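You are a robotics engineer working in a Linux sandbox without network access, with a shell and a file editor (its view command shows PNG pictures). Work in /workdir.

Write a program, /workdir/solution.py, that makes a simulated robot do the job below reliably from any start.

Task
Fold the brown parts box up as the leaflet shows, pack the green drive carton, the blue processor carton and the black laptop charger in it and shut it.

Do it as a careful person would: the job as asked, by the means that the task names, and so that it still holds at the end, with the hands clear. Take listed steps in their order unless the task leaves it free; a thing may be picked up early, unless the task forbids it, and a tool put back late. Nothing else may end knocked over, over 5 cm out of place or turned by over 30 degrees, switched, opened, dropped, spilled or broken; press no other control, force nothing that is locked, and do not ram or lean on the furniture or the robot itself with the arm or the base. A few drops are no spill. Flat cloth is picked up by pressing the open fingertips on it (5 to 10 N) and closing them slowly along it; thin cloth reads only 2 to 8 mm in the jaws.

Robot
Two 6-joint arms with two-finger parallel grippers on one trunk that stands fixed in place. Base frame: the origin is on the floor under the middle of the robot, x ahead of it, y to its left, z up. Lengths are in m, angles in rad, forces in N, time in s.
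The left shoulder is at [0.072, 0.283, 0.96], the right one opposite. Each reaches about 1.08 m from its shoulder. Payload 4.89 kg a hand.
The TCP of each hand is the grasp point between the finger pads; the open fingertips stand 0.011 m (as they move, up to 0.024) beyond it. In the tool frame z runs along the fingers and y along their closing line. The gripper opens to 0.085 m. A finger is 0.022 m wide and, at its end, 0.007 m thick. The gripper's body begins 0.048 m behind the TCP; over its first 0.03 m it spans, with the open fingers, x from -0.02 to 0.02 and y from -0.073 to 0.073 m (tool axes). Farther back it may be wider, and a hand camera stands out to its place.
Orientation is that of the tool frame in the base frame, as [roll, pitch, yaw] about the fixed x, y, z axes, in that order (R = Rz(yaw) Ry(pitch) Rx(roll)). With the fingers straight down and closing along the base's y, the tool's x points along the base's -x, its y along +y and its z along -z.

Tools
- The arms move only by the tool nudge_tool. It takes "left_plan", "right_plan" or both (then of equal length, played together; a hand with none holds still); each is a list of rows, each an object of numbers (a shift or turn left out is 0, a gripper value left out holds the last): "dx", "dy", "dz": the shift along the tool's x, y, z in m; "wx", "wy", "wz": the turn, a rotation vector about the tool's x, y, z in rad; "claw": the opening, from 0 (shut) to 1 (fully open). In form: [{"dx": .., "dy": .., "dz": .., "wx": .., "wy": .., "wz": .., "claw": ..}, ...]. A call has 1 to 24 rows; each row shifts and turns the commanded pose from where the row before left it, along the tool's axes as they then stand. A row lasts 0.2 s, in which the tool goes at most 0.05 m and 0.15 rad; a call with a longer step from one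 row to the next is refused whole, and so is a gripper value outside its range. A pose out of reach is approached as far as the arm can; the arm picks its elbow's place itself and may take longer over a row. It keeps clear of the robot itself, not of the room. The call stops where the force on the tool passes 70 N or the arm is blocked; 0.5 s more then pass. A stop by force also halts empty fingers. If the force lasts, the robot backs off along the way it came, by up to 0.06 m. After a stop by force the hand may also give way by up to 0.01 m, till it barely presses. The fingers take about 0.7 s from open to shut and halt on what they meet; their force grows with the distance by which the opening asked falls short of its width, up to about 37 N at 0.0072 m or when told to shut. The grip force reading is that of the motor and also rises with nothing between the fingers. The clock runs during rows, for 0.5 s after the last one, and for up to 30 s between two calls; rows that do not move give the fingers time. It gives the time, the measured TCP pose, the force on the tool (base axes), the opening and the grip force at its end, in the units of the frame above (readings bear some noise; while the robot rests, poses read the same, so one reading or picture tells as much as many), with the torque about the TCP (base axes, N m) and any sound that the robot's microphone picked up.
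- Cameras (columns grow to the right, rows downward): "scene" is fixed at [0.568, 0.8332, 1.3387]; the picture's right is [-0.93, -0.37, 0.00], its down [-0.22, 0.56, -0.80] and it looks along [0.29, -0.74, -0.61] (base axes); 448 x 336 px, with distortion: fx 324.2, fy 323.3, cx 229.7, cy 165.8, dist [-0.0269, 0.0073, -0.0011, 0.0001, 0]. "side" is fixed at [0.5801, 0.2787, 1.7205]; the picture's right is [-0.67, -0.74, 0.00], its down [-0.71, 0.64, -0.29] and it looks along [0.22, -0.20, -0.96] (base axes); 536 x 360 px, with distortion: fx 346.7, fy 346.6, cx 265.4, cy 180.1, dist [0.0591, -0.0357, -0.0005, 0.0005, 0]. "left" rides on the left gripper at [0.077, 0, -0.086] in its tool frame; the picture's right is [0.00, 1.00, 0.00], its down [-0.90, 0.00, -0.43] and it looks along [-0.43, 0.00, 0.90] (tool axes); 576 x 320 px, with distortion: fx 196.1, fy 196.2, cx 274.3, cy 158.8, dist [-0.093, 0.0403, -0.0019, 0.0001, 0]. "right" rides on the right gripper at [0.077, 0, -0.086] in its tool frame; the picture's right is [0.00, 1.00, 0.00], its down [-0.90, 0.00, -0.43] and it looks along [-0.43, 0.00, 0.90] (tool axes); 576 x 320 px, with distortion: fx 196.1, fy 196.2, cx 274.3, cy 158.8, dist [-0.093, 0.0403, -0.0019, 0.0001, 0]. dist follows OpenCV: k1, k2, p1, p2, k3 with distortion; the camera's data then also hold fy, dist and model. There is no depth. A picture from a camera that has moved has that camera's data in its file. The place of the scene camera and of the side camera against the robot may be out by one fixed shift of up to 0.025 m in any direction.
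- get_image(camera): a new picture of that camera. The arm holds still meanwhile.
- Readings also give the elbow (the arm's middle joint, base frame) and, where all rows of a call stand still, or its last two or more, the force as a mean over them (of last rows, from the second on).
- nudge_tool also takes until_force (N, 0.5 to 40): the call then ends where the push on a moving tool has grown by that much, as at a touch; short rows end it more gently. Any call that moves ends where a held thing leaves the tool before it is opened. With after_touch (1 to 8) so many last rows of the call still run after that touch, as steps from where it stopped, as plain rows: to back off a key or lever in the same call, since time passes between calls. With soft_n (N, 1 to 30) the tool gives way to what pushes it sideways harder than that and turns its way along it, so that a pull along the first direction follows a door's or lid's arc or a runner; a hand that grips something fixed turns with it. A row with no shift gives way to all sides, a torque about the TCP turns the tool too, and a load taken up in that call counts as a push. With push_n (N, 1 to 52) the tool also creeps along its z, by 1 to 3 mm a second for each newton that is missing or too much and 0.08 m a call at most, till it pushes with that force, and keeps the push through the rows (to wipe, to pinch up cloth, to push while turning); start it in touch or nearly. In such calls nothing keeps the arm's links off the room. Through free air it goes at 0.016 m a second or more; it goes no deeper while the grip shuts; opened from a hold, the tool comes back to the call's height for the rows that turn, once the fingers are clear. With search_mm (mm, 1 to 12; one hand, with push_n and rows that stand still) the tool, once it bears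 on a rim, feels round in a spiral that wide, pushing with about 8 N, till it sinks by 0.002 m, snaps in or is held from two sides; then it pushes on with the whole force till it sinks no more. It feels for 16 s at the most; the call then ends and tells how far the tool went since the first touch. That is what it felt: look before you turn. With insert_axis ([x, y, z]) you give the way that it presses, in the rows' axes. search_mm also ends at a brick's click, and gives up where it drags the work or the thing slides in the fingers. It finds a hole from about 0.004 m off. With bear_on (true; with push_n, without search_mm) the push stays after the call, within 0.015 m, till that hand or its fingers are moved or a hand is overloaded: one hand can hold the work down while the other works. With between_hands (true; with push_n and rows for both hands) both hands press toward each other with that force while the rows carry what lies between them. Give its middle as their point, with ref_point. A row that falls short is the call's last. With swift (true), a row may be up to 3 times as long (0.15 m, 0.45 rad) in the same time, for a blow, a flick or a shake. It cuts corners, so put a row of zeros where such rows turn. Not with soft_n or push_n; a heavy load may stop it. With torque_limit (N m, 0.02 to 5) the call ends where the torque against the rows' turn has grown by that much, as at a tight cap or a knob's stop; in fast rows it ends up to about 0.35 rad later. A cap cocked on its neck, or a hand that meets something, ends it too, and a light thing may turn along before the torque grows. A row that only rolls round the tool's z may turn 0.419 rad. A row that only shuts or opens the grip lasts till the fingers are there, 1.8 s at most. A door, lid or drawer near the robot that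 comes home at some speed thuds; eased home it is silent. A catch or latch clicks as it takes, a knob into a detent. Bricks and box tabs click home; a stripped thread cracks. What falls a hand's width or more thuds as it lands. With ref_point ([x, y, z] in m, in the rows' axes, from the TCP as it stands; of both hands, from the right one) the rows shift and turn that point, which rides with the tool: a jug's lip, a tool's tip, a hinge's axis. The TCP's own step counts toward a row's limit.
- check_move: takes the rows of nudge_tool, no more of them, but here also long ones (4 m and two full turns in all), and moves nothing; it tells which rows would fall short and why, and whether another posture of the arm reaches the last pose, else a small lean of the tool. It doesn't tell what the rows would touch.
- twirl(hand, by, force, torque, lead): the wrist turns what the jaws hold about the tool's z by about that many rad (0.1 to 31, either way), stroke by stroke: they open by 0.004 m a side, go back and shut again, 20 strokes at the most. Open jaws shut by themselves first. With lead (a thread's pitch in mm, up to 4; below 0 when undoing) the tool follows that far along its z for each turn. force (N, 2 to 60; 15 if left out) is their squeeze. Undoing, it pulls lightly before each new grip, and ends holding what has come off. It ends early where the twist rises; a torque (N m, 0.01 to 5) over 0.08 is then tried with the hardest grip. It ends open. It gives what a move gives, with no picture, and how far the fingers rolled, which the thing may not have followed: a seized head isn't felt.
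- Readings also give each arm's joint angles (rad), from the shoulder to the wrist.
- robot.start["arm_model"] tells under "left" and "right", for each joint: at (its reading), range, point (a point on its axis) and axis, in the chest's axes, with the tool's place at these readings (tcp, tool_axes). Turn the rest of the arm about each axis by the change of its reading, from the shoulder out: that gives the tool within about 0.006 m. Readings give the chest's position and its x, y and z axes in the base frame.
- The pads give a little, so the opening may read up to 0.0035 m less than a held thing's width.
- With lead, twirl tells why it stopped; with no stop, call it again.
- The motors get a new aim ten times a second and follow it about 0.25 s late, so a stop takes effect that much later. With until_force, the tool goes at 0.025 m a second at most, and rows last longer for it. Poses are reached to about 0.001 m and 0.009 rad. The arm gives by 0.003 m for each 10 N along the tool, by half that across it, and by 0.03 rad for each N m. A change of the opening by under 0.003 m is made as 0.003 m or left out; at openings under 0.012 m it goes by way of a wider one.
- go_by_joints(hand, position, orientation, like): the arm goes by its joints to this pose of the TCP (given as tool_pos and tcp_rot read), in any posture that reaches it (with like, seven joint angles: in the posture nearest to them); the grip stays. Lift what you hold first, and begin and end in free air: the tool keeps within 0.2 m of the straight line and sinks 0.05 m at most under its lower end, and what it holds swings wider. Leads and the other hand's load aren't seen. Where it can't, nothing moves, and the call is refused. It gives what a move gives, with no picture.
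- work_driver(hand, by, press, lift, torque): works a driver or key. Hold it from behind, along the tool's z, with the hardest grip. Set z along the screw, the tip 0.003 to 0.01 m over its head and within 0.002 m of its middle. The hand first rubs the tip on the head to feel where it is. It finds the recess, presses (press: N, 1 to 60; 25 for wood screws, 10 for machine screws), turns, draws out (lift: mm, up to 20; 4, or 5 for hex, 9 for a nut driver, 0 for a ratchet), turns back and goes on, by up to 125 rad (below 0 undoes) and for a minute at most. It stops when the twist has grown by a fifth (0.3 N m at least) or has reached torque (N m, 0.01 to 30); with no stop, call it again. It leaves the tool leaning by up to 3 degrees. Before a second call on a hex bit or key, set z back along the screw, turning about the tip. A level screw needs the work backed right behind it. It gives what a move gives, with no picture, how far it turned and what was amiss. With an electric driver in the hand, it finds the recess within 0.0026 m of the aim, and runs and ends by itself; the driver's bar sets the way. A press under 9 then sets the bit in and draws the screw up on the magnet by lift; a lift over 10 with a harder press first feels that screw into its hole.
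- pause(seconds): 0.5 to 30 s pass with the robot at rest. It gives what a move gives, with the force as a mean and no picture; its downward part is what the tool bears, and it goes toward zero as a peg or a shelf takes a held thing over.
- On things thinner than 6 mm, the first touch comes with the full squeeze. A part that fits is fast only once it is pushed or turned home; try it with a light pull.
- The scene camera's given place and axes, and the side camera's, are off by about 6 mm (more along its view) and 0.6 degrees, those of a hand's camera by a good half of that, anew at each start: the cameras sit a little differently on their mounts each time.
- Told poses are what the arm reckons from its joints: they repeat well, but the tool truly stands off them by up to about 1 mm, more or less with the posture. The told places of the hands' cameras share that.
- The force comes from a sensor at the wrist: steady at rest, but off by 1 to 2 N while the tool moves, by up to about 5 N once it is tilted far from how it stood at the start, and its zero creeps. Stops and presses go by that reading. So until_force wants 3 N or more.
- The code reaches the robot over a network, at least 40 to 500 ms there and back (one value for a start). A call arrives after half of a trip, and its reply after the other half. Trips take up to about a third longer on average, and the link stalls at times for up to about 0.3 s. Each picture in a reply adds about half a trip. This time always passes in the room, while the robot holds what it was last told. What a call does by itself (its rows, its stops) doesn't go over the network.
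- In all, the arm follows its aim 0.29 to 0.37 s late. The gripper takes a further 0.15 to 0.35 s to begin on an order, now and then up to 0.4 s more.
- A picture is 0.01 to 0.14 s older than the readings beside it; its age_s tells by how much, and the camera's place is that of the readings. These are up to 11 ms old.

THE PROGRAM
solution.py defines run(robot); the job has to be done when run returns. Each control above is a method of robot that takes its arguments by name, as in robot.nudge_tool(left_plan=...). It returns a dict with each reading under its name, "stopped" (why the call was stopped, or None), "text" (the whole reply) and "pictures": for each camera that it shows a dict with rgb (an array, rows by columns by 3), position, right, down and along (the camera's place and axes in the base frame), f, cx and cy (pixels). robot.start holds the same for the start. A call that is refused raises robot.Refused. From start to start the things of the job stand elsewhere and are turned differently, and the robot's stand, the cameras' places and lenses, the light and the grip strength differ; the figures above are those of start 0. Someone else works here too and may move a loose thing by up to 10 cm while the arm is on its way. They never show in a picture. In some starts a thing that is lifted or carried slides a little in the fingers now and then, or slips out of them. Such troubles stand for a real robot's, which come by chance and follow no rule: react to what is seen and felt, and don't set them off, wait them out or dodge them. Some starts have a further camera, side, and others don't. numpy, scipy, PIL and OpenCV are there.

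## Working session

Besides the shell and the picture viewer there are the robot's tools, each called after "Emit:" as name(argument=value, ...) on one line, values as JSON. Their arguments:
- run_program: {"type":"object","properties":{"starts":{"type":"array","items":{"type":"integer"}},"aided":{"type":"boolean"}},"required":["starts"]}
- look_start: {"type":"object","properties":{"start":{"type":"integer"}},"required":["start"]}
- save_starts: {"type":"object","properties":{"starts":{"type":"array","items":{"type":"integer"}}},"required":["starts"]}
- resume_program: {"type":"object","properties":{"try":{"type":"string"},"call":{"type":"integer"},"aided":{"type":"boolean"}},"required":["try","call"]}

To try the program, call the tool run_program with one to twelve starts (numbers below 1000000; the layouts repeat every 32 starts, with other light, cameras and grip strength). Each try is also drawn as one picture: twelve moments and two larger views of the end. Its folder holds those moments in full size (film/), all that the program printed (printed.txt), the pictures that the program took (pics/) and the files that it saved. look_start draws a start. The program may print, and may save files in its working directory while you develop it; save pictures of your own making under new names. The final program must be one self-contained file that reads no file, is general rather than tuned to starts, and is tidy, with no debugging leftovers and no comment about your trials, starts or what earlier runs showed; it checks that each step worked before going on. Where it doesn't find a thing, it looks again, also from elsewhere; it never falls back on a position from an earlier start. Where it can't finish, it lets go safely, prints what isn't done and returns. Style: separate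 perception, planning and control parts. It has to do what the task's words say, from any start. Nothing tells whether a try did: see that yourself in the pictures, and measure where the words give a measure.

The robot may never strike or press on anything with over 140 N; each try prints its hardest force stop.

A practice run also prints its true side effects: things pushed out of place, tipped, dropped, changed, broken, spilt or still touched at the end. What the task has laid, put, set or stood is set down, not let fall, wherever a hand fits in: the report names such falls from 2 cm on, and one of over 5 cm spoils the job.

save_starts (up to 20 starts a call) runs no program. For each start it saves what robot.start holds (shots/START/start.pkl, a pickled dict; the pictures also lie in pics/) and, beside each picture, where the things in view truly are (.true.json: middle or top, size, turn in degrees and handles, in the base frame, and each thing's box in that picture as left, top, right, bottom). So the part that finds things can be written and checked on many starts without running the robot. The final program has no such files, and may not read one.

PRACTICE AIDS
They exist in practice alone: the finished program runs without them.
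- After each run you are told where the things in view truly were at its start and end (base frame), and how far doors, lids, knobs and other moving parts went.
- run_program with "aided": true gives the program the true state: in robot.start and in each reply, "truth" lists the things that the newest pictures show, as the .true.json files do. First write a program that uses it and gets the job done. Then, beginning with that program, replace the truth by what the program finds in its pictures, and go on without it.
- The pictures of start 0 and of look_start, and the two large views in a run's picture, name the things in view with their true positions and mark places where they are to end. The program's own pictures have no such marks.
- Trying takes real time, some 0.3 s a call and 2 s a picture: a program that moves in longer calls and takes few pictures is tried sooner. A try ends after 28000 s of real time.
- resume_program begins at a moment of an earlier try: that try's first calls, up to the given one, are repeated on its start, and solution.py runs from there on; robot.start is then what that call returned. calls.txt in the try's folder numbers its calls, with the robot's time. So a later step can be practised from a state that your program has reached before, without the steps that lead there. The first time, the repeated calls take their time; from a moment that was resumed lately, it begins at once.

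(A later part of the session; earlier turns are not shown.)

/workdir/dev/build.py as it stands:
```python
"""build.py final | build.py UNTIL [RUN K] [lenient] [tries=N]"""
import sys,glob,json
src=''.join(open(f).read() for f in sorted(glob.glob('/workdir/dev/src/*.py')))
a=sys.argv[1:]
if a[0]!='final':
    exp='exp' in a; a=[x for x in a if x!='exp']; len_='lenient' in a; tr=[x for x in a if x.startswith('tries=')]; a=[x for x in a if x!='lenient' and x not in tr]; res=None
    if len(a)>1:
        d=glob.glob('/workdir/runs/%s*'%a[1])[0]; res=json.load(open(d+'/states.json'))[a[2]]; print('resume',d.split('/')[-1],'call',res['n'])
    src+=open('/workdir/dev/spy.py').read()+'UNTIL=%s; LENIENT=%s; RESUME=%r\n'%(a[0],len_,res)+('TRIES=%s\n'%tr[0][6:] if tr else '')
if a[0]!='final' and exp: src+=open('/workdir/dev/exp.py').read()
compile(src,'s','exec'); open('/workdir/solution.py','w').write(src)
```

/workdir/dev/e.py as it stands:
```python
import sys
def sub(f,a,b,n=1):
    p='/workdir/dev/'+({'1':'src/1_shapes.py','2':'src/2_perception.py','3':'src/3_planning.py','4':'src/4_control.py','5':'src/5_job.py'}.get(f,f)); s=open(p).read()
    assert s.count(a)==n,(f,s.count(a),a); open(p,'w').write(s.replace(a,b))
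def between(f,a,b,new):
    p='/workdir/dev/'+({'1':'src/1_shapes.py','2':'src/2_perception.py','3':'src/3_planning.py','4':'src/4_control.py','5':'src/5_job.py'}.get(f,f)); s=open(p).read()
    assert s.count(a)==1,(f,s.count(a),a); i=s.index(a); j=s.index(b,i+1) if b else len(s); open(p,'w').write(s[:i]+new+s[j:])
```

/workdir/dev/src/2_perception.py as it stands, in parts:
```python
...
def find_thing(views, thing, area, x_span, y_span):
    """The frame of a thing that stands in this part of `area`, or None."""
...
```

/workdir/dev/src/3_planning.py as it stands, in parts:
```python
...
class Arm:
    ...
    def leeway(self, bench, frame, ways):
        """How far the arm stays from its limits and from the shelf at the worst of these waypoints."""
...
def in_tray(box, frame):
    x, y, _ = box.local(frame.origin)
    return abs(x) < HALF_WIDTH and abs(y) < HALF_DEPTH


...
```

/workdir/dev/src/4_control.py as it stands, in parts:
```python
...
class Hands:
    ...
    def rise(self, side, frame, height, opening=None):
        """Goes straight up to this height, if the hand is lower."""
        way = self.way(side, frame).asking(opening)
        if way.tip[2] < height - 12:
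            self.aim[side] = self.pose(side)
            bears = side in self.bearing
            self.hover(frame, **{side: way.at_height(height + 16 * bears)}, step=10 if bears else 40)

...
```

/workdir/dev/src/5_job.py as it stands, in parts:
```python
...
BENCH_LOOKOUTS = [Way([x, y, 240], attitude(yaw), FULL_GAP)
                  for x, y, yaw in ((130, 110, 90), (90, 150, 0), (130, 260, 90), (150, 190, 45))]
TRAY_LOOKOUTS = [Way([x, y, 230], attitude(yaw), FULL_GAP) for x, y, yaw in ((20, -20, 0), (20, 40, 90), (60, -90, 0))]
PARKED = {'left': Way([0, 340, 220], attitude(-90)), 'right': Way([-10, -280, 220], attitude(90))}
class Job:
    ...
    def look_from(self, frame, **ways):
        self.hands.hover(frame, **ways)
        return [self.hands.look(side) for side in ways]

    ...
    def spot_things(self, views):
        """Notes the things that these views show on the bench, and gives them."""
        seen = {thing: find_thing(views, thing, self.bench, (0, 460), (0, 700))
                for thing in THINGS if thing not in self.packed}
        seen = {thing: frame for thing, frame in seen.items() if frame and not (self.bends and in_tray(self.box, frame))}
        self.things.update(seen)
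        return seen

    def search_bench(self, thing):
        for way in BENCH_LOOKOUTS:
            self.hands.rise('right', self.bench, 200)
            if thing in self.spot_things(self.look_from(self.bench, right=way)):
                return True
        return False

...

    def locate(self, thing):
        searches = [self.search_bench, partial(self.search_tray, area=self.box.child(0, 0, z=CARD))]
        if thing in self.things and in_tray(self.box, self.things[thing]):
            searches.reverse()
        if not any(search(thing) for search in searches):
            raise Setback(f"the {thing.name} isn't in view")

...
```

```bash
cd /workdir/dev && PYTHONPATH=. python3 - <<'EOF'
from e import *
between('5','    def search_bench','    def locate','''    def tour(self, frame, lookouts):
        """The right camera's views from each of these lookouts that is within reach."""
        for way in lookouts:
            if self.arms['right'].leeway(self.bench, frame, [way]) > 0:
                self.hands.rise('right', self.bench, 200)
                yield self.look_from(frame, right=way)

    def search_bench(self, thing):
        return any(thing in self.spot_things(views) for views in self.tour(self.bench, BENCH_LOOKOUTS))

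    def search_tray(self, thing, area, x_span=(-90, 90), y_span=(-75, 75)):
        for views in self.tour(self.box, TRAY_LOOKOUTS):
            seen = find_thing(views, thing, area, x_span, y_span)
            if seen and in_tray(self.box, seen):
                self.things[thing] = seen
                return True
        return False

''')
sub('5',"((20, -20, 0), (20, 40, 90), (60, -90, 0))","((20, -20, 0), (0, 10, 90), (60, -90, 0), (-20, -50, 0))")
EOF
cd .. && python3 dev/build.py 22
```

```text
(no output)
```

Emit:
run_program(starts=[1,13,6,16,20,2,3,4,7,8,10,11], aided=true)

```text
start 1: the program ran to its end; ended at 385 s after 145 calls; force stops 0; side effects: none; picture: runs/040_start1/film.png
truly, at the start (base frame, m): brown parts box middle [0.744, 0.273, 0.741], turned -20.0 degrees; green drive carton middle [0.823, -0.026, 0.749], turned 39.0 degrees; brown parts box inside top [0.745, 0.275, 0.743], turned -20.0 degrees; blue processor carton middle [0.633, 0.035, 0.75], turned -87.0 degrees; black laptop charger middle [0.95, -0.028, 0.753], turned 105.0 degrees; brown parts box left back ear middle [0.668, 0.408, 0.741], turned to 0.0 degrees (shut 90.0, open 0.0); brown parts box left side middle [0.634, 0.313, 0.741], turned to 0.0 degrees (shut 90.0, open 0.0); brown parts box back wall middle [0.779, 0.369, 0.741], turned to -0.0 degrees (shut 90.0, open 0.0); brown parts box left lid wing middle [0.712, 0.5, 0.741], turned to 0.0 degrees (shut 90.0, open 0.0); brown parts box lid middle [0.811, 0.461, 0.741], turned to 0.0 degrees (shut 90.0, open 0.0); brown parts box left front ear middle [0.599, 0.216, 0.741], turned to -0.0 degrees (shut 90.0, open 0.0); brown parts box front wall middle [0.71, 0.177, 0.741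], turned to -0.0 degrees (shut 90.0, open 0.0); brown parts box right back ear middle [0.889, 0.329, 0.741], turned to 0.0 degrees (shut 90.0, open 0.0); brown parts box right side middle [0.854, 0.234, 0.741], turned to 0.0 degrees (shut 90.0, open 0.0); brown parts box wall top middle [0.7, 0.15, 0.741], turned to -0.0 degrees (shut 90.0, open 0.0); brown parts box right lid wing middle [0.913, 0.428, 0.741], turned to 0.0 degrees (shut 90.0, open 0.0)
truly, at the end (base frame, m): brown parts box middle [0.627, 0.274, 0.742], turned -1.0 degrees; green drive carton middle [0.823, -0.026, 0.749], turned 39.0 degrees; brown parts box inside top [0.627, 0.276, 0.743], turned -1.0 degrees; blue processor carton middle [0.633, 0.035, 0.75], turned -87.0 degrees; black laptop charger middle [0.95, -0.028, 0.753], turned 105.0 degrees; brown parts box left front ear middle [0.561, 0.202, 0.769], turned to 88.1 degrees (shut 90.0, open 0.0); brown parts box left back ear middle [0.563, 0.349, 0.769], turned to 89.0 degrees (shut 90.0, open 0.0); brown parts box left side middle [0.533, 0.276, 0.767], turned to 85.6 degrees (shut 90.0, open 0.0); brown parts box inner wall middle [0.624, 0.165, 0.813], turned to 1.5 degrees (shut 90.0, open 0.0); brown parts box wall top middle [0.624, 0.166, 0.785], turned to 35.7 degrees (shut 90.0, open 0.0); brown parts box right back ear middle [0.692, 0.345, 0.768], turned to 91.3 degrees (shut 90.0, open 0.0); brown parts box front wall middle [0.624, 0.182, 0.762], turned to 51.7 degrees (shut 90.0, open 0.0); brown parts box back wall middle [0.629, 0.376, 0.742], turned to -0.0 degrees (shut 90.0, open 0.0); brown parts box right side middle [0.719, 0.272, 0.767], turned to 87.7 degrees (shut 90.0, open 0.0); brown parts box right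 front ear middle [0.688, 0.2, 0.768], turned to 90.1 degrees (shut 90.0, open 0.0); brown parts box lid middle [0.631, 0.473, 0.741], turned to 0.0 degrees (shut 90.0, open 0.0)
truly, parts that move: brown parts box left back ear turns from 90 (shut) to 0 (open) degrees: 0 at the start, -50.4 to 163.5 on the way, 89 at the end; brown parts box left side turns from 90 (shut) to 0 (open) degrees: 0 at the start, -2.4 to 152.2 on the way, 85.6 at the end; brown parts box back wall turns from 90 (shut) to 0 (open) degrees: -0 at the start, -0 to -0 on the way, -0 at the end; brown parts box left lid wing turns from 90 (shut) to 0 (open) degrees: 0 at the start, 0 to 0 on the way, 0 at the end; brown parts box lid turns from 90 (shut) to 0 (open) degrees: 0 at the start, 0 to 0 on the way, 0 at the end; brown parts box left front ear turns from 90 (shut) to 0 (open) degrees: -0 at the start, -50.4 to 160.7 on the way, 88.1 at the end; brown parts box front wall turns from 90 (shut) to 0 (open) degrees: -0 at the start, -0 to 90.9 on the way, 51.7 at the end; brown parts box right back ear turns from 90 (shut) to 0 (open) degrees: 0 at the start, -54.5 to 167.3 on the way, 91.3 at the end
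Trying again, as stopped in row 11 (right hand): the arm was blocked (arm near the robot's body); the commanded pose is now the measured one.
Trying again, as stopped in row 11 (right hand): the arm was blocked (arm near the robot's body); the commanded pose is now the measured one.
STOPPED at 8 raise the front wall : stopped in row 11 (right hand): the arm was blocked (arm near the robot's body); the commanded pose is now the measured one

start 13: the program ran to its end; ended at 870 s after 358 calls; force stops 0; side effects: none; picture: runs/040_start13/film.png
truly, at the start (base frame, m): brown parts box middle [0.77, 0.171, 0.741], turned -38.0 degrees; green drive carton middle [0.912, -0.074, 0.749], turned -28.0 degrees; brown parts box inside top [0.771, 0.173, 0.743], turned -38.0 degrees; blue processor carton middle [0.672, -0.025, 0.75], turned -38.0 degrees; black laptop charger middle [0.706, -0.123, 0.753], turned 149.0 degrees; brown parts box left back ear middle [0.739, 0.323, 0.741], turned to 0.0 degrees (shut 90.0, open 0.0); brown parts box left lid wing middle [0.809, 0.397, 0.741], turned to 0.0 degrees (shut 90.0, open 0.0); large fan rotor middle [0.96, -0.33, 0.961], turned to 0.0 degrees (shut 0.0, open 360.0); large case fan middle [0.96, -0.33, 0.96], turned -90.0 degrees; brown parts box left side middle [0.677, 0.243, 0.741], turned to 0.0 degrees (shut 90.0, open 0.0); brown parts box inner wall middle [0.673, 0.045, 0.741], turned to -0.0 degrees (shut 90.0, open 0.0); brown parts box wall top middle [0.69, 0.067, 0.741], turned to -0.0 degrees (shut 90.0, open 0.0); brown parts box right front ear middle [0.801, 0.019, 0.741], turned to -0.0 degrees (shut 90.0, open 0.0); brown parts box back wall middle [0.832, 0.253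, 0.741], turned to -0.0 degrees (shut 90.0, open 0.0); dirty fan middle [0.71, 0.61, 0.752], turned -90.0 degrees; brown parts box lid middle [0.892, 0.33, 0.741], turned to 0.0 degrees (shut 90.0, open 0.0)
truly, at the end (base frame, m): brown parts box middle [0.736, 0.148, 0.741], turned 0.0 degrees; brown parts box inside top [0.736, 0.15, 0.743], turned 0.0 degrees; blue processor carton middle [0.765, 0.18, 0.753], turned 0.0 degrees; brown parts box wall top middle [0.736, 0.075, 0.793], turned to 79.9 degrees (shut 90.0, open 0.0); brown parts box lid flap middle [0.736, 0.083, 0.773], turned to 87.7 degrees (shut 90.0, open 0.0); brown parts box front wall middle [0.736, 0.072, 0.767], turned to 89.5 degrees (shut 90.0, open 0.0); brown parts box inner wall middle [0.736, 0.079, 0.769], turned to 99.1 degrees (shut 90.0, open 0.0); brown parts box lid middle [0.736, 0.156, 0.793], turned to 92.0 degrees (shut 90.0, open 0.0); brown parts box left front ear middle [0.674, 0.075, 0.767], turned to 89.6 degrees (shut 90.0, open 0.0); brown parts box right front ear middle [0.798, 0.075, 0.767], turned to 89.6 degrees (shut 90.0, open 0.0); brown parts box left lid wing middle [0.649, 0.153, 0.774], turned to 89.1 degrees (shut 90.0, open 0.0); brown parts box right lid wing middle [0.824, 0.152, 0.774], turned to 88.5 degrees (shut 90.0, open 0.0); brown parts box left side middle [0.645, 0.149, 0.767], turned to 90.4 degrees (shut 90.0, open 0.0); brown parts box right side middle [0.827, 0.148, 0.767], turned to 90.4 degrees (shut 90.0, open 0.0); brown parts box back wall middle [0.737, 0.226, 0.767], turned to 87.5 degrees (shut 90.0, open 0.0); brown parts box right back ear middle [0.799, 0.221, 0.767], turned to 89.7 degrees (shut 90.0, open 0.0)
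truly, parts that move: brown parts box left back ear turns from 90 (shut) to 0 (open) degrees: 0 at the start, -47.2 to 167.2 on the way, 90.6 at the end; brown parts box left lid wing turns from 90 (shut) to 0 (open) degrees: 0 at the start, -4.5 to 149.3 on the way, 89.1 at the end; large fan rotor turns from 0 (shut) to 360 (open) degrees: 0 at the start, 0 to 0 on the way, 0 at the end; brown parts box left side turns from 90 (shut) to 0 (open) degrees: 0 at the start, -2.5 to 151.4 on the way, 90.4 at the end; brown parts box inner wall turns from 90 (shut) to 0 (open) degrees: -0 at the start, -0 to 114.7 on the way, 99.1 at the end; brown parts box wall top turns from 90 (shut) to 0 (open) degrees: -0 at the start, -0 to 98.6 on the way, 79.9 at the end; brown parts box right front ear turns from 90 (shut) to 0 (open) degrees: -0 at the start, -53.1 to 163.5 on the way, 89.6 at the end; brown parts box back wall turns from 90 (shut) to 0 (open) degrees: -0 at the start, -0.1 to 90.5 on the way, 87.5 at the end

start 6: the program ran to its end; ended at 908 s after 349 calls; force stops 0; side effects: none; picture: runs/040_start6/film.png
truly, at the start (base frame, m): brown parts box middle [0.832, 0.158, 0.741], turned -12.0 degrees; green drive carton middle [0.858, -0.091, 0.749], turned 109.0 degrees; brown parts box inside top [0.832, 0.16, 0.743], turned -12.0 degrees; blue processor carton middle [0.676, 0.003, 0.75], turned 85.0 degrees; black laptop charger middle [0.747, -0.088, 0.753], turned -23.0 degrees; brown parts box left back ear middle [0.739, 0.282, 0.741], turned to 0.0 degrees (shut 90.0, open 0.0); brown parts box left lid wing middle [0.77, 0.378, 0.741], turned to 0.0 degrees (shut 90.0, open 0.0); brown parts box left side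 middle [0.717, 0.182, 0.741], turned to 0.0 degrees (shut 90.0, open 0.0); brown parts box back wall middle [0.853, 0.258, 0.741], turned to -0.0 degrees (shut 90.0, open 0.0); brown parts box lid middle [0.873, 0.353, 0.741], turned to 0.0 degrees (shut 90.0, open 0.0); brown parts box inner wall middle [0.799, 0.002, 0.741], turned to -0.0 degrees (shut 90.0, open 0.0); brown parts box lid flap middle [0.893, 0.443, 0.741], turned to 0.0 degrees (shut 90.0, open 0.0); brown parts box left front ear middle [0.696, 0.082, 0.741], turned to -0.0 degrees (shut 90.0, open 0.0); large fan rotor middle [0.96, -0.33, 0.961], turned to 0.0 degrees (shut 0.0, open 360.0); large case fan middle [0.96, -0.33, 0.96], turned -90.0 degrees; brown parts box wall top middle [0.805, 0.03, 0.741], turned to -0.0 degrees (shut 90.0, open 0.0)
truly, at the end (base frame, m): brown parts box middle [0.735, 0.171, 0.741], turned 0.0 degrees; green drive carton middle [0.693, 0.172, 0.752], turned 91.0 degrees; brown parts box inside top [0.735, 0.172, 0.743], turned 0.0 degrees; blue processor carton middle [0.762, 0.205, 0.753], turned 91.0 degrees; black laptop charger middle [0.762, 0.143, 0.756], turned 1.0 degrees; brown parts box wall top middle [0.735, 0.097, 0.793], turned to 80.2 degrees (shut 90.0, open 0.0); brown parts box lid flap middle [0.735, 0.105, 0.772], turned to 87.4 degrees (shut 90.0, open 0.0); brown parts box front wall middle [0.735, 0.094, 0.767], turned to 89.5 degrees (shut 90.0, open 0.0); brown parts box inner wall middle [0.735, 0.101, 0.769], turned to 98.9 degrees (shut 90.0, open 0.0); brown parts box lid middle [0.735, 0.178, 0.793], turned to 92.3 degrees (shut 90.0, open 0.0); brown parts box left front ear middle [0.673, 0.097, 0.767], turned to 89.6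 degrees (shut 90.0, open 0.0); brown parts box right front ear middle [0.797, 0.097, 0.767], turned to 89.6 degrees (shut 90.0, open 0.0); brown parts box left lid wing middle [0.647, 0.174, 0.773], turned to 88.6 degrees (shut 90.0, open 0.0); brown parts box right lid wing middle [0.822, 0.175, 0.773], turned to 89.1 degrees (shut 90.0, open 0.0); brown parts box left side middle [0.643, 0.171, 0.767], turned to 90.5 degrees (shut 90.0, open 0.0); brown parts box right side middle [0.826, 0.171, 0.767], turned to 90.5 degrees (shut 90.0, open 0.0)
truly, parts that move: brown parts box left back ear turns from 90 (shut) to 0 (open) degrees: 0 at the start, -48.7 to 169.7 on the way, 91.9 at the end; brown parts box left lid wing turns from 90 (shut) to 0 (open) degrees: 0 at the start, -4.5 to 148.3 on the way, 88.6 at the end; brown parts box left side turns from 90 (shut) to 0 (open) degrees: 0 at the start, -3 to 151.6 on the way, 90.5 at the end; brown parts box back wall turns from 90 (shut) to 0 (open) degrees: -0 at the start, -0.1 to 90.5 on the way, 90.3 at the end; brown parts box lid turns from 90 (shut) to 0 (open) degrees: 0 at the start, -0.8 to 92.3 on the way, 92.3 at the end; brown parts box inner wall turns from 90 (shut) to 0 (open) degrees: -0 at the start, -0 to 112.8 on the way, 98.9 at the end; brown parts box lid flap turns from 90 (shut) to 0 (open) degrees: 0 at the start, 0 to 136 on the way, 87.4 at the end; brown parts box left front ear turns from 90 (shut) to 0 (open) degrees: -0 at the start, -48.8 to 161.8 on the way, 89.6 at the end
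Trying again, as the right hand cannot reach there.

start 16: the program ran to its end; ended at 849 s after 333 calls; force stops 0; side effects: none; picture: runs/040_start16/film.png
truly, at the start (base frame, m): brown parts box middle [0.819, 0.166, 0.741], turned 8.0 degrees; green drive carton middle [0.723, -0.124, 0.749], turned -11.0 degrees; brown parts box inside top [0.819, 0.168, 0.743], turned 8.0 degrees; blue processor carton middle [0.714, -0.035, 0.75], turned 77.0 degrees; black laptop charger middle [0.899, -0.094, 0.753], turned 152.0 degrees; brown parts box left lid wing middle [0.687, 0.353, 0.741], turned to 0.0 degrees (shut 90.0, open 0.0); brown parts box left back ear middle [0.69, 0.252, 0.741], turned to 0.0 degrees (shut 90.0, open 0.0); brown parts box lid middle [0.793, 0.364, 0.741], turned to 0.0 degrees (shut 90.0, open 0.0); brown parts box back wall middle [0.806, 0.268, 0.741], turned to -0.0 degrees (shut 90.0, open 0.0); brown parts box lid flap middle [0.781, 0.456, 0.741], turned to 0.0 degrees (shut 90.0, open 0.0); brown parts box left side middle [0.703, 0.151, 0.741], turned to 0.0 degrees (shut 90.0, open 0.0); dirty fan middle [0.66, 0.56, 0.752], turned -90.0 degrees; brown parts box right lid wing middle [0.898, 0.381, 0.741], turned to 0.0 degrees (shut 90.0, open 0.0); brown parts box right back ear middle [0.922, 0.283, 0.741], turned to 0.0 degrees (shut 90.0, open 0.0); ribbed parts rest middle [0.825, 0.55, 0.746], turned -90.0 degrees; knurled thumb nut middle [0.755, 0.685, 0.841], turned -90.0 degrees
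truly, at the end (base frame, m): brown parts box middle [0.686, 0.137, 0.741], turned 0.0 degrees; green drive carton middle [0.645, 0.138, 0.752], turned 89.0 degrees; brown parts box inside top [0.686, 0.138, 0.743], turned 0.0 degrees; blue processor carton middle [0.715, 0.168, 0.753], turned 90.0 degrees; black laptop charger middle [0.714, 0.108, 0.756], turned 180.0 degrees; brown parts box wall top middle [0.686, 0.063, 0.793], turned to 80.8 degrees (shut 90.0, open 0.0); brown parts box lid flap middle [0.686, 0.071, 0.772], turned to 87.6 degrees (shut 90.0, open 0.0); brown parts box front wall middle [0.686, 0.06, 0.767], turned to 89.5 degrees (shut 90.0, open 0.0); brown parts box inner wall middle [0.686, 0.067, 0.768], turned to 98.3 degrees (shut 90.0, open 0.0); brown parts box lid middle [0.686, 0.144, 0.793], turned to 92.1 degrees (shut 90.0, open 0.0); brown parts box left front ear middle [0.624, 0.063, 0.767], turned to 89.6 degrees (shut 90.0, open 0.0); brown parts box right front ear middle [0.748, 0.063, 0.767], turned to 89.6 degrees (shut 90.0, open 0.0); brown parts box left lid wing middle [0.599, 0.141, 0.773], turned to 88.4 degrees (shut 90.0, open 0.0); brown parts box right lid wing middle [0.774, 0.14, 0.773], turned to 88.1 degrees (shut 90.0, open 0.0); brown parts box right side middle [0.777, 0.136, 0.767], turned to 90.5 degrees (shut 90.0, open 0.0); brown parts box left side middle [0.595, 0.137, 0.767], turned to 90.5 degrees (shut 90.0, open 0.0)
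truly, parts that move: brown parts box left lid wing turns from 90 (shut) to 0 (open) degrees: 0 at the start, -5 to 147.9 on the way, 88.4 at the end; brown parts box left back ear turns from 90 (shut) to 0 (open) degrees: 0 at the start, -43.8 to 165 on the way, 90.9 at the end; brown parts box lid turns from 90 (shut) to 0 (open) degrees: 0 at the start, -0.8 to 92.3 on the way, 92.1 at the end; brown parts box back wall turns from 90 (shut) to 0 (open) degrees: -0 at the start, -0 to 90.5 on the way, 90.5 at the end; brown parts box lid flap turns from 90 (shut) to 0 (open) degrees: 0 at the start, 0 to 136.8 on the way, 87.6 at the end; brown parts box left side turns from 90 (shut) to 0 (open) degrees: 0 at the start, -1.8 to 150.4 on the way, 90.5 at the end; brown parts box right lid wing turns from 90 (shut) to 0 (open) degrees: 0 at the start, 0 to 146.9 on the way, 88.1 at the end; brown parts box right back ear turns from 90 (shut) to 0 (open) degrees: 0 at the start, -48.6 to 169.7 on the way, 91.7 at the end
Trying again, as the thing slipped out of the fingers.

start 20: the program ran to its end; ended at 1017 s after 362 calls; force stops 0; side effects: none; picture: runs/040_start20/film.png
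truly, at the start (base frame, m): brown parts box middle [0.764, 0.114, 0.741], turned 17.0 degrees; green drive carton middle [0.689, -0.139, 0.749], turned 159.0 degrees; brown parts box inside top [0.764, 0.115, 0.743], turned 17.0 degrees; blue processor carton middle [0.908, -0.082, 0.75], turned 29.0 degrees; black laptop charger middle [0.904, -0.159, 0.753], turned 3.0 degrees; brown parts box left lid wing middle [0.604, 0.277, 0.741], turned to 0.0 degrees (shut 90.0, open 0.0); brown parts box lid middle [0.707, 0.305, 0.741], turned to 0.0 degrees (shut 90.0, open 0.0); brown parts box lid flap middle [0.68, 0.393, 0.741], turned to 0.0 degrees (shut 90.0, open 0.0); brown parts box left back ear middle [0.623, 0.177, 0.741], turned to 0.0 degrees (shut 90.0, open 0.0); brown parts box left front ear middle [0.682, -0.018, 0.741], turned to -0.0 degrees (shut 90.0, open 0.0); brown parts box back wall middle [0.735, 0.212, 0.741], turned to -0.0 degrees (shut 90.0, open 0.0); large fan rotor middle [0.91, -0.38, 0.961], turned to 0.0 degrees (shut 0.0, open 360.0); large case fan middle [0.91, -0.38, 0.96], turned -90.0 degrees; brown parts box right lid wing middle [0.808, 0.338, 0.741], turned to 0.0 degrees (shut 90.0, open 0.0); brown parts box inner wall middle [0.81, -0.039, 0.741], turned to -0.0 degrees (shut 90.0, open 0.0); brown parts box wall top middle [0.802, -0.012, 0.741], turned to -0.0 degrees (shut 90.0, open 0.0)
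truly, at the end (base frame, m): brown parts box middle [0.688, 0.112, 0.741], turned 0.0 degrees; green drive carton middle [0.646, 0.112, 0.752], turned -90.0 degrees; brown parts box inside top [0.688, 0.114, 0.743], turned 0.0 degrees; blue processor carton middle [0.716, 0.144, 0.753], turned 90.0 degrees; black laptop charger middle [0.716, 0.082, 0.756], turned -180.0 degrees; brown parts box wall top middle [0.688, 0.039, 0.793], turned to 80.1 degrees (shut 90.0, open 0.0); brown parts box lid flap middle [0.688, 0.047, 0.772], turned to 87.4 degrees (shut 90.0, open 0.0); brown parts box front wall middle [0.688, 0.035, 0.767], turned to 89.5 degrees (shut 90.0, open 0.0); brown parts box inner wall middle [0.688, 0.042, 0.769], turned to 99.0 degrees (shut 90.0, open 0.0); brown parts box lid middle [0.688, 0.119, 0.793], turned to 92.3 degrees (shut 90.0, open 0.0); brown parts box left front ear middle [0.626, 0.039, 0.767], turned to 89.6 degrees (shut 90.0, open 0.0); brown parts box right front ear middle [0.75, 0.039, 0.767], turned to 89.6 degrees (shut 90.0, open 0.0); brown parts box left lid wing middle [0.6, 0.116, 0.773], turned to 89.2 degrees (shut 90.0, open 0.0); brown parts box right lid wing middle [0.775, 0.116, 0.773], turned to 88.1 degrees (shut 90.0, open 0.0); brown parts box left side middle [0.596, 0.112, 0.767], turned to 90.5 degrees (shut 90.0, open 0.0); brown parts box right side middle [0.779, 0.112, 0.767], turned to 90.6 degrees (shut 90.0, open 0.0)
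truly, parts that move: brown parts box left lid wing turns from 90 (shut) to 0 (open) degrees: 0 at the start, -4.7 to 149.3 on the way, 89.2 at the end; brown parts box lid turns from 90 (shut) to 0 (open) degrees: 0 at the start, -0.7 to 92.4 on the way, 92.3 at the end; brown parts box lid flap turns from 90 (shut) to 0 (open) degrees: 0 at the start, 0 to 136.6 on the way, 87.4 at the end; brown parts box left back ear turns from 90 (shut) to 0 (open) degrees: 0 at the start, -44.9 to 165.1 on the way, 89.6 at the end; brown parts box left front ear turns from 90 (shut) to 0 (open) degrees: -0 at the start, -44.9 to 160.5 on the way, 89.6 at the end; brown parts box back wall turns from 90 (shut) to 0 (open) degrees: -0 at the start, -0 to 90.5 on the way, 90.5 at the end; large fan rotor turns from 0 (shut) to 360 (open) degrees: 0 at the start, 0 to 0 on the way, 0 at the end; brown parts box right lid wing turns from 90 (shut) to 0 (open) degrees: 0 at the start, 0 to 147.2 on the way, 88.1 at the end

start 2: the program ran to its end; ended at 919 s after 369 calls; force stops 0; side effects: none; picture: runs/040_start2/film.png
truly, at the start (base frame, m): brown parts box middle [0.726, 0.157, 0.741], turned 21.0 degrees; green drive carton middle [0.8, -0.111, 0.749], turned 85.0 degrees; brown parts box inside top [0.725, 0.159, 0.743], turned 21.0 degrees; blue processor carton middle [0.644, -0.078, 0.75], turned -178.0 degrees; black laptop charger middle [0.923, -0.061, 0.753], turned 0.0 degrees; brown parts box left back ear middle [0.581, 0.211, 0.741], turned to 0.0 degrees (shut 90.0, open 0.0); brown parts box left lid wing middle [0.555, 0.309, 0.741], turned to 0.0 degrees (shut 90.0, open 0.0); brown parts box back wall middle [0.69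, 0.253, 0.741], turned to -0.0 degrees (shut 90.0, open 0.0); brown parts box left side middle [0.616, 0.116, 0.741], turned to 0.0 degrees (shut 90.0, open 0.0); brown parts box lid middle [0.656, 0.343, 0.741], turned to -0.0 degrees (shut 90.0, open 0.0); brown parts box lid flap middle [0.623, 0.43, 0.741], turned to 0.0 degrees (shut 90.0, open 0.0); large fan rotor middle [0.91, -0.38, 0.961], turned to 0.0 degrees (shut 0.0, open 360.0); large case fan middle [0.91, -0.38, 0.96], turned -90.0 degrees; brown parts box right back ear middle [0.8, 0.293, 0.741], turned to 0.0 degrees (shut 90.0, open 0.0); brown parts box right lid wing middle [0.754, 0.384, 0.741], turned to 0.0 degrees (shut 90.0, open 0.0); brown parts box left front ear middle [0.653, 0.02, 0.741], turned to -0.0 degrees (shut 90.0, open 0.0)
truly, at the end (base frame, m): brown parts box middle [0.687, 0.111, 0.741], turned 0.0 degrees; green drive carton middle [0.647, 0.112, 0.752], turned 89.0 degrees; brown parts box inside top [0.687, 0.112, 0.743], turned 0.0 degrees; blue processor carton middle [0.716, 0.143, 0.753], turned 179.0 degrees; black laptop charger middle [0.716, 0.081, 0.756], turned -1.0 degrees; brown parts box wall top middle [0.686, 0.037, 0.793], turned to 81.1 degrees (shut 90.0, open 0.0); brown parts box lid flap middle [0.686, 0.045, 0.772], turned to 87.5 degrees (shut 90.0, open 0.0); brown parts box front wall middle [0.686, 0.034, 0.767], turned to 89.5 degrees (shut 90.0, open 0.0); brown parts box inner wall middle [0.686, 0.041, 0.768], turned to 98.0 degrees (shut 90.0, open 0.0); brown parts box lid middle [0.687, 0.118, 0.793], turned to 92.2 degrees (shut 90.0, open 0.0); brown parts box right front ear middle [0.748, 0.037, 0.767], turned to 89.6 degrees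 (shut 90.0, open 0.0); brown parts box left front ear middle [0.624, 0.038, 0.767], turned to 89.6 degrees (shut 90.0, open 0.0); brown parts box right lid wing middle [0.774, 0.114, 0.773], turned to 89.8 degrees (shut 90.0, open 0.0); brown parts box left lid wing middle [0.599, 0.115, 0.773], turned to 89.3 degrees (shut 90.0, open 0.0); brown parts box right side middle [0.778, 0.11, 0.767], turned to 90.6 degrees (shut 90.0, open 0.0); brown parts box left side middle [0.595, 0.111, 0.767], turned to 90.5 degrees (shut 90.0, open 0.0)
truly, parts that move: brown parts box left back ear turns from 90 (shut) to 0 (open) degrees: 0 at the start, -46.8 to 164.5 on the way, 89.1 at the end; brown parts box left lid wing turns from 90 (shut) to 0 (open) degrees: 0 at the start, -3.9 to 149.5 on the way, 89.3 at the end; brown parts box back wall turns from 90 (shut) to 0 (open) degrees: -0 at the start, -0.2 to 90.5 on the way, 90.3 at the end; brown parts box left side turns from 90 (shut) to 0 (open) degrees: 0 at the start, -2.3 to 151.2 on the way, 90.5 at the end; brown parts box lid turns from 90 (shut) to 0 (open) degrees: -0 at the start, -0.9 to 92.2 on the way, 92.2 at the end; brown parts box lid flap turns from 90 (shut) to 0 (open) degrees: 0 at the start, 0 to 136.4 on the way, 87.5 at the end; large fan rotor turns from 0 (shut) to 360 (open) degrees: 0 at the start, 0 to 0 on the way, 0 at the end; brown parts box right back ear turns from 90 (shut) to 0 (open) degrees: 0 at the start, -52.2 to 166.4 on the way, 90 at the end
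Trying again, as the blue processor carton isn't square between the fingers.

start 3: the program ran to its end; ended at 537 s after 221 calls; force stops 0; side effects: none; picture: runs/040_start3/film.png
truly, at the start (base frame, m): brown parts box middle [0.71, 0.208, 0.741], turned 10.0 degrees; green drive carton middle [0.714, -0.051, 0.749], turned -19.0 degrees; brown parts box inside top [0.709, 0.21, 0.743], turned 10.0 degrees; blue processor carton middle [0.657, -0.142, 0.75], turned 90.0 degrees; black laptop charger middle [0.844, -0.049, 0.753], turned 5.0 degrees; brown parts box lid middle [0.676, 0.405, 0.741], turned to -0.0 degrees (shut 90.0, open 0.0); brown parts box lid flap middle [0.66, 0.496, 0.741], turned to 0.0 degrees (shut 90.0, open 0.0); large fan rotor middle [0.91, -0.33, 0.961], turned to 0.0 degrees (shut 0.0, open 360.0); large case fan middle [0.91, -0.33, 0.96], turned -90.0 degrees; brown parts box right lid wing middle [0.78, 0.426, 0.741], turned to 0.0 degrees (shut 90.0, open 0.0); brown parts box left lid wing middle [0.571, 0.39, 0.741], turned to 0.0 degrees (shut 90.0, open 0.0); brown parts box back wall middle [0.692, 0.309, 0.741], turned to -0.0 degrees (shut 90.0, open 0.0); brown parts box right back ear middle [0.808, 0.328, 0.741], turned to 0.0 degrees (shut 90.0, open 0.0); dirty fan middle [0.66, 0.61, 0.752], turned -90.0 degrees; brown parts box left back ear middle [0.577, 0.289, 0.741], turned to 0.0 degrees (shut 90.0, open 0.0); ribbed parts rest middle [0.825, 0.6, 0.746], turned -90.0 degrees
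truly, at the end (base frame, m): brown parts box middle [0.623, 0.194, 0.742], turned 1.0 degrees; green drive carton middle [0.714, -0.051, 0.749], turned -19.0 degrees; brown parts box inside top [0.622, 0.196, 0.743], turned 1.0 degrees; blue processor carton middle [0.657, -0.142, 0.75], turned 90.0 degrees; black laptop charger middle [0.844, -0.049, 0.753], turned 5.0 degrees; brown parts box inner wall middle [0.624, 0.113, 0.792], turned to 66.7 degrees (shut 90.0, open 0.0); brown parts box wall top middle [0.625, 0.087, 0.785], turned to 52.7 degrees (shut 90.0, open 0.0); brown parts box front wall middle [0.625, 0.102, 0.762], turned to 52.2 degrees (shut 90.0, open 0.0); brown parts box right front ear middle [0.686, 0.122, 0.767], turned to 88.9 degrees (shut 90.0, open 0.0); brown parts box left back ear middle [0.558, 0.265, 0.767], turned to 91.8 degrees (shut 90.0, open 0.0); brown parts box left front ear middle [0.562, 0.119, 0.767], turned to 88.1 degrees (shut 90.0, open 0.0); brown parts box right back ear middle [0.684, 0.268, 0.767], turned to 92.3 degrees (shut 90.0, open 0.0); brown parts box left side middle [0.531, 0.192, 0.767], turned to 90.2 degrees (shut 90.0, open 0.0); brown parts box back wall middle [0.62, 0.297, 0.741], turned to -0.0 degrees (shut 90.0, open 0.0); brown parts box right side middle [0.714, 0.196, 0.767], turned to 90.2 degrees (shut 90.0, open 0.0); brown parts box lid middle [0.618, 0.394, 0.741], turned to 0.0 degrees (shut 90.0, open 0.0)
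truly, parts that move: brown parts box lid turns from 90 (shut) to 0 (open) degrees: -0 at the start, -0 to -0 on the way, 0 at the end; brown parts box lid flap turns from 90 (shut) to 0 (open) degrees: 0 at the start, 0 to 0 on the way, 0 at the end; large fan rotor turns from 0 (shut) to 360 (open) degrees: 0 at the start, 0 to 0 on the way, 0 at the end; brown parts box right lid wing turns from 90 (shut) to 0 (open) degrees: 0 at the start, 0 to 0.1 on the way, 0.1 at the end; brown parts box left lid wing turns from 90 (shut) to 0 (open) degrees: 0 at the start, 0 to 0 on the way, 0 at the end; brown parts box back wall turns from 90 (shut) to 0 (open) degrees: -0 at the start, -0 to -0 on the way, -0 at the end; brown parts box right back ear turns from 90 (shut) to 0 (open) degrees: 0 at the start, -56 to 169.7 on the way, 92.3 at the end; brown parts box left back ear turns from 90 (shut) to 0 (open) degrees: 0 at the start, -46.7 to 165.5 on the way, 91.8 at the end
Trying again, as the tabs haven't clicked in.
Trying again, as the tabs haven't clicked in.
STOPPED at 10 lock the front wall's tabs : the tabs haven't clicked in

start 4: the program ran to its end; ended at 880 s after 365 calls; force stops 0; side effects: none; picture: runs/040_start4/film.png
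truly, at the start (base frame, m): brown parts box middle [0.762, 0.123, 0.741], turned 16.0 degrees; green drive carton middle [0.718, -0.146, 0.749], turned 74.0 degrees; brown parts box inside top [0.761, 0.124, 0.743], turned 16.0 degrees; blue processor carton middle [0.632, -0.133, 0.75], turned 86.0 degrees; black laptop charger middle [0.902, -0.141, 0.753], turned -174.0 degrees; brown parts box lid flap middle [0.679, 0.403, 0.741], turned to 0.0 degrees (shut 90.0, open 0.0); brown parts box lid middle [0.705, 0.314, 0.741], turned to 0.0 degrees (shut 90.0, open 0.0); brown parts box left front ear middle [0.678, -0.009, 0.741], turned to -0.0 degrees (shut 90.0, open 0.0); brown parts box left lid wing middle [0.602, 0.287, 0.741], turned to 0.0 degrees (shut 90.0, open 0.0); brown parts box right lid wing middle [0.806, 0.347, 0.741], turned to 0.0 degrees (shut 90.0, open 0.0); brown parts box back wall middle [0.733, 0.221, 0.741], turned to -0.0 degrees (shut 90.0, open 0.0); dirty fan middle [0.66, 0.56, 0.752], turned -90.0 degrees; brown parts box left back ear middle [0.62, 0.187, 0.741], turned to 0.0 degrees (shut 90.0, open 0.0); brown parts box right back ear middle [0.845, 0.253, 0.741], turned to 0.0 degrees (shut 90.0, open 0.0); brown parts box left side middle [0.649, 0.09, 0.741], turned to 0.0 degrees (shut 90.0, open 0.0); ribbed parts rest middle [0.825, 0.55, 0.746], turned -90.0 degrees
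truly, at the end (base frame, m): brown parts box middle [0.687, 0.113, 0.741], turned 0.0 degrees; green drive carton middle [0.645, 0.115, 0.752], turned 90.0 degrees; brown parts box inside top [0.687, 0.114, 0.743], turned 0.0 degrees; blue processor carton middle [0.716, 0.146, 0.753], turned 90.0 degrees; black laptop charger middle [0.716, 0.086, 0.756], turned 0.0 degrees; brown parts box wall top middle [0.686, 0.039, 0.793], turned to 80.6 degrees (shut 90.0, open 0.0); brown parts box lid flap middle [0.686, 0.047, 0.772], turned to 87.6 degrees (shut 90.0, open 0.0); brown parts box front wall middle [0.686, 0.036, 0.767], turned to 89.5 degrees (shut 90.0, open 0.0); brown parts box inner wall middle [0.686, 0.043, 0.768], turned to 98.5 degrees (shut 90.0, open 0.0); brown parts box lid middle [0.687, 0.12, 0.793], turned to 92.1 degrees (shut 90.0, open 0.0); brown parts box right front ear middle [0.748, 0.039, 0.767], turned to 89.6 degrees (shut 90.0, open 0.0); brown parts box left front ear middle [0.624, 0.039, 0.767], turned to 89.6 degrees (shut 90.0, open 0.0); brown parts box right lid wing middle [0.774, 0.116, 0.774], turned to 88.1 degrees (shut 90.0, open 0.0); brown parts box left lid wing middle [0.599, 0.117, 0.774], turned to 88.5 degrees (shut 90.0, open 0.0); brown parts box right side middle [0.778, 0.112, 0.767], turned to 90.6 degrees (shut 90.0, open 0.0); brown parts box left side middle [0.595, 0.113, 0.767], turned to 90.0 degrees (shut 90.0, open 0.0)
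truly, parts that move: brown parts box lid flap turns from 90 (shut) to 0 (open) degrees: 0 at the start, 0 to 136.3 on the way, 87.6 at the end; brown parts box lid turns from 90 (shut) to 0 (open) degrees: 0 at the start, -0.8 to 92.2 on the way, 92.1 at the end; brown parts box left front ear turns from 90 (shut) to 0 (open) degrees: -0 at the start, -43.2 to 161.4 on the way, 89.6 at the end; brown parts box left lid wing turns from 90 (shut) to 0 (open) degrees: 0 at the start, -4.2 to 148.2 on the way, 88.5 at the end; brown parts box right lid wing turns from 90 (shut) to 0 (open) degrees: 0 at the start, 0 to 145.8 on the way, 88.1 at the end; brown parts box back wall turns from 90 (shut) to 0 (open) degrees: -0 at the start, -0.1 to 90.5 on the way, 90.5 at the end; brown parts box left back ear turns from 90 (shut) to 0 (open) degrees: 0 at the start, -43.1 to 165.1 on the way, 90.1 at the end; brown parts box right back ear turns from 90 (shut) to 0 (open) degrees: 0 at the start, -52.3 to 167.2 on the way, 90.1 at the end
Trying again, as the blue processor carton isn't square between the fingers.

start 7: the program ran to its end; ended at 983 s after 490 calls; force stops 0; side effects: parcel charger was dropped, not set down; black laptop charger was let fall 6 cm into its place; picture: runs/040_start7/film.png
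truly, at the start (base frame, m): brown parts box middle [0.744, 0.159, 0.741], turned 32.0 degrees; green drive carton middle [0.773, -0.107, 0.749], turned 114.0 degrees; brown parts box inside top [0.743, 0.161, 0.743], turned 32.0 degrees; blue processor carton middle [0.661, -0.112, 0.75], turned -100.0 degrees; black laptop charger middle [0.871, -0.137, 0.753], turned 171.0 degrees; brown parts box left back ear middle [0.591, 0.183, 0.741], turned to 0.0 degrees (shut 90.0, open 0.0); brown parts box left lid wing middle [0.546, 0.274, 0.741], turned to 0.0 degrees (shut 90.0, open 0.0); brown parts box back wall middle [0.69, 0.246, 0.741], turned to -0.0 degrees (shut 90.0, open 0.0); brown parts box lid middle [0.638, 0.328, 0.741], turned to -0.0 degrees (shut 90.0, open 0.0); brown parts box left side middle [0.645, 0.097, 0.741], turned to 0.0 degrees (shut 90.0, open 0.0); brown parts box lid flap middle [0.589, 0.406, 0.741], turned to 0.0 degrees (shut 90.0, open 0.0); brown parts box right lid wing middle [0.727, 0.387, 0.741], turned to 0.0 degrees (shut 90.0, open 0.0); brown parts box right back ear middle [0.789, 0.307, 0.741], turned to 0.0 degrees (shut 90.0, open 0.0); brown parts box left front ear middle [0.7, 0.01, 0.741], turned to -0.0 degrees (shut 90.0, open 0.0); large fan rotor middle [0.91, -0.38, 0.961], turned to 0.0 degrees (shut 0.0, open 360.0); large case fan middle [0.91, -0.38, 0.96], turned -90.0 degrees
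truly, at the end (base frame, m): brown parts box middle [0.635, 0.114, 0.741], turned 0.0 degrees; green drive carton middle [0.594, 0.116, 0.752], turned 90.0 degrees; brown parts box inside top [0.635, 0.116, 0.743], turned 0.0 degrees; blue processor carton middle [0.664, 0.148, 0.753], turned -89.0 degrees; black laptop charger middle [0.751, -0.105, 0.762], turned 159.0 degrees; brown parts box lid flap middle [0.634, 0.344, 0.868], turned to 81.4 degrees (shut 90.0, open 0.0); brown parts box wall top middle [0.635, 0.041, 0.793], turned to 81.2 degrees (shut 90.0, open 0.0); brown parts box right front ear middle [0.697, 0.041, 0.767], turned to 89.6 degrees (shut 90.0, open 0.0); brown parts box inner wall middle [0.635, 0.044, 0.768], turned to 97.9 degrees (shut 90.0, open 0.0); brown parts box front wall middle [0.635, 0.037, 0.767], turned to 89.5 degrees (shut 90.0, open 0.0); brown parts box right side middle [0.726, 0.114, 0.767], turned to 90.6 degrees (shut 90.0, open 0.0); brown parts box lid middle [0.635, 0.293, 0.809], turned to -0.7 degrees (shut 90.0, open 0.0); brown parts box left lid wing middle [0.547, 0.284, 0.827], turned to 88.9 degrees (shut 90.0, open 0.0); brown parts box right lid wing middle [0.722, 0.285, 0.827], turned to 88.5 degrees (shut 90.0, open 0.0); dirty fan middle [0.66, 0.56, 0.752], turned -90.0 degrees; brown parts box left front ear middle [0.573, 0.04, 0.767], turned to 89.6 degrees (shut 90.0, open 0.0)
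truly, parts that move: brown parts box left back ear turns from 90 (shut) to 0 (open) degrees: 0 at the start, -51.2 to 165.6 on the way, 89.5 at the end; brown parts box left lid wing turns from 90 (shut) to 0 (open) degrees: 0 at the start, -3.9 to 148.8 on the way, 88.9 at the end; brown parts box back wall turns from 90 (shut) to 0 (open) degrees: -0 at the start, -0.1 to 85.1 on the way, 34 at the end; brown parts box lid turns from 90 (shut) to 0 (open) degrees: -0 at the start, -0.7 to 0.1 on the way, -0.7 at the end; brown parts box left side turns from 90 (shut) to 0 (open) degrees: 0 at the start, -2.1 to 152.5 on the way, 90.5 at the end; brown parts box lid flap turns from 90 (shut) to 0 (open) degrees: 0 at the start, 0 to 137 on the way, 81.4 at the end; brown parts box right lid wing turns from 90 (shut) to 0 (open) degrees: 0 at the start, 0 to 148.1 on the way, 88.5 at the end; brown parts box right back ear turns from 90 (shut) to 0 (open) degrees: 0 at the start, -49.9 to 168 on the way, 90.5 at the end
Trying again, as the fingers met something beside the green drive carton.
Trying again, as the thing slipped out of the fingers.
Trying again, as the black laptop charger cannot be had.
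STOPPED at 19 pack the black laptop charger : the black laptop charger cannot be had

start 8: the program ran to its end; ended at 872 s after 364 calls; force stops 0; side effects: none; picture: runs/040_start8/film.png
truly, at the start (base frame, m): brown parts box middle [0.759, 0.095, 0.741], turned 4.0 degrees; green drive carton middle [0.734, -0.165, 0.749], turned 125.0 degrees; brown parts box inside top [0.759, 0.097, 0.743], turned 4.0 degrees; blue processor carton middle [0.622, -0.131, 0.75], turned -50.0 degrees; black laptop charger middle [0.9, -0.135, 0.753], turned 53.0 degrees; brown parts box left front ear middle [0.65, -0.016, 0.741], turned to -0.0 degrees (shut 90.0, open 0.0); brown parts box left back ear middle [0.634, 0.188, 0.741], turned to 0.0 degrees (shut 90.0, open 0.0); brown parts box inner wall middle [0.771, -0.064, 0.741], turned to -0.0 degrees (shut 90.0, open 0.0); brown parts box left lid wing middle [0.637, 0.289, 0.741], turned to 0.0 degrees (shut 90.0, open 0.0); large fan rotor middle [0.91, -0.38, 0.961], turned to 0.0 degrees (shut 0.0, open 360.0); large case fan middle [0.91, -0.38, 0.96], turned -90.0 degrees; brown parts box wall top middle [0.769, -0.035, 0.741], turned to -0.0 degrees (shut 90.0, open 0.0); brown parts box left side middle [0.642, 0.086, 0.741], turned to 0.0 degrees (shut 90.0, open 0.0); brown parts box front wall middle [0.767, -0.007, 0.741], turned to -0.0 degrees (shut 90.0, open 0.0); brown parts box back wall middle [0.751, 0.197, 0.741], turned to -0.0 degrees (shut 90.0, open 0.0); brown parts box lid middle [0.743, 0.294, 0.741], turned to 0.0 degrees (shut 90.0, open 0.0)
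truly, at the end (base frame, m): brown parts box middle [0.686, 0.113, 0.741], turned 0.0 degrees; green drive carton middle [0.646, 0.113, 0.752], turned -90.0 degrees; brown parts box inside top [0.686, 0.115, 0.743], turned 0.0 degrees; blue processor carton middle [0.716, 0.146, 0.753], turned 0.0 degrees; black laptop charger middle [0.716, 0.083, 0.756], turned 180.0 degrees; brown parts box wall top middle [0.687, 0.04, 0.793], turned to 79.9 degrees (shut 90.0, open 0.0); brown parts box lid flap middle [0.687, 0.048, 0.774], turned to 88.0 degrees (shut 90.0, open 0.0); brown parts box front wall middle [0.687, 0.036, 0.767], turned to 89.5 degrees (shut 90.0, open 0.0); brown parts box inner wall middle [0.687, 0.044, 0.769], turned to 99.2 degrees (shut 90.0, open 0.0); brown parts box lid middle [0.686, 0.12, 0.794], turned to 91.6 degrees (shut 90.0, open 0.0); brown parts box right front ear middle [0.749, 0.04, 0.767], turned to 89.6 degrees (shut 90.0, open 0.0); brown parts box left front ear middle [0.624, 0.04, 0.767], turned to 89.6 degrees (shut 90.0, open 0.0); brown parts box right lid wing middle [0.774, 0.117, 0.774], turned to 88.5 degrees (shut 90.0, open 0.0); brown parts box left lid wing middle [0.599, 0.117, 0.774], turned to 88.8 degrees (shut 90.0, open 0.0); brown parts box right side middle [0.778, 0.113, 0.767], turned to 90.5 degrees (shut 90.0, open 0.0); brown parts box left side middle [0.595, 0.113, 0.767], turned to 90.1 degrees (shut 90.0, open 0.0)
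truly, parts that move: brown parts box left front ear turns from 90 (shut) to 0 (open) degrees: -0 at the start, -44.1 to 159.8 on the way, 89.6 at the end; brown parts box left back ear turns from 90 (shut) to 0 (open) degrees: 0 at the start, -44 to 166 on the way, 89.8 at the end; brown parts box inner wall turns from 90 (shut) to 0 (open) degrees: -0 at the start, -0 to 112 on the way, 99.2 at the end; brown parts box left lid wing turns from 90 (shut) to 0 (open) degrees: 0 at the start, -5 to 148.7 on the way, 88.8 at the end; large fan rotor turns from 0 (shut) to 360 (open) degrees: 0 at the start, 0 to 0 on the way, 0 at the end; brown parts box wall top turns from 90 (shut) to 0 (open) degrees: -0 at the start, -0 to 98.6 on the way, 79.9 at the end; brown parts box left side turns from 90 (shut) to 0 (open) degrees: 0 at the start, -2.9 to 150.5 on the way, 90.1 at the end; brown parts box front wall turns from 90 (shut) to 0 (open) degrees: -0 at the start, -0 to 90.8 on the way, 89.5 at the end
Trying again, as the thing slipped out of the fingers.

start 10: the program ran to its end; ended at 945 s after 387 calls; force stops 0; side effects: none; picture: runs/040_start10/film.png
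truly, at the start (base frame, m): brown parts box middle [0.802, 0.076, 0.741], turned -23.0 degrees; green drive carton middle [0.795, -0.145, 0.749], turned 165.0 degrees; brown parts box inside top [0.803, 0.078, 0.743], turned -23.0 degrees; blue processor carton middle [0.683, -0.146, 0.75], turned -179.0 degrees; black laptop charger middle [0.922, -0.133, 0.753], turned -71.0 degrees; brown parts box left side middle [0.694, 0.122, 0.741], turned to 0.0 degrees (shut 90.0, open 0.0); brown parts box left back ear middle [0.734, 0.216, 0.741], turned to 0.0 degrees (shut 90.0, open 0.0); brown parts box left front ear middle [0.654, 0.027, 0.741], turned to -0.0 degrees (shut 90.0, open 0.0); brown parts box left lid wing middle [0.783, 0.304, 0.741], turned to 0.0 degrees (shut 90.0, open 0.0); brown parts box inner wall middle [0.74, -0.071, 0.741], turned to -0.0 degrees (shut 90.0, open 0.0); brown parts box back wall middle [0.842, 0.171, 0.741], turned to -0.0 degrees (shut 90.0, open 0.0); brown parts box front wall middle [0.762, -0.018, 0.741], turned to -0.0 degrees (shut 90.0, open 0.0); brown parts box wall top middle [0.751, -0.045, 0.741], turned to -0.0 degrees (shut 90.0, open 0.0); large fan rotor middle [0.96, -0.38, 0.961], turned to 0.0 degrees (shut 0.0, open 360.0); large case fan middle [0.96, -0.38, 0.96], turned -90.0 degrees; brown parts box lid middle [0.879, 0.26, 0.741], turned to 0.0 degrees (shut 90.0, open 0.0)
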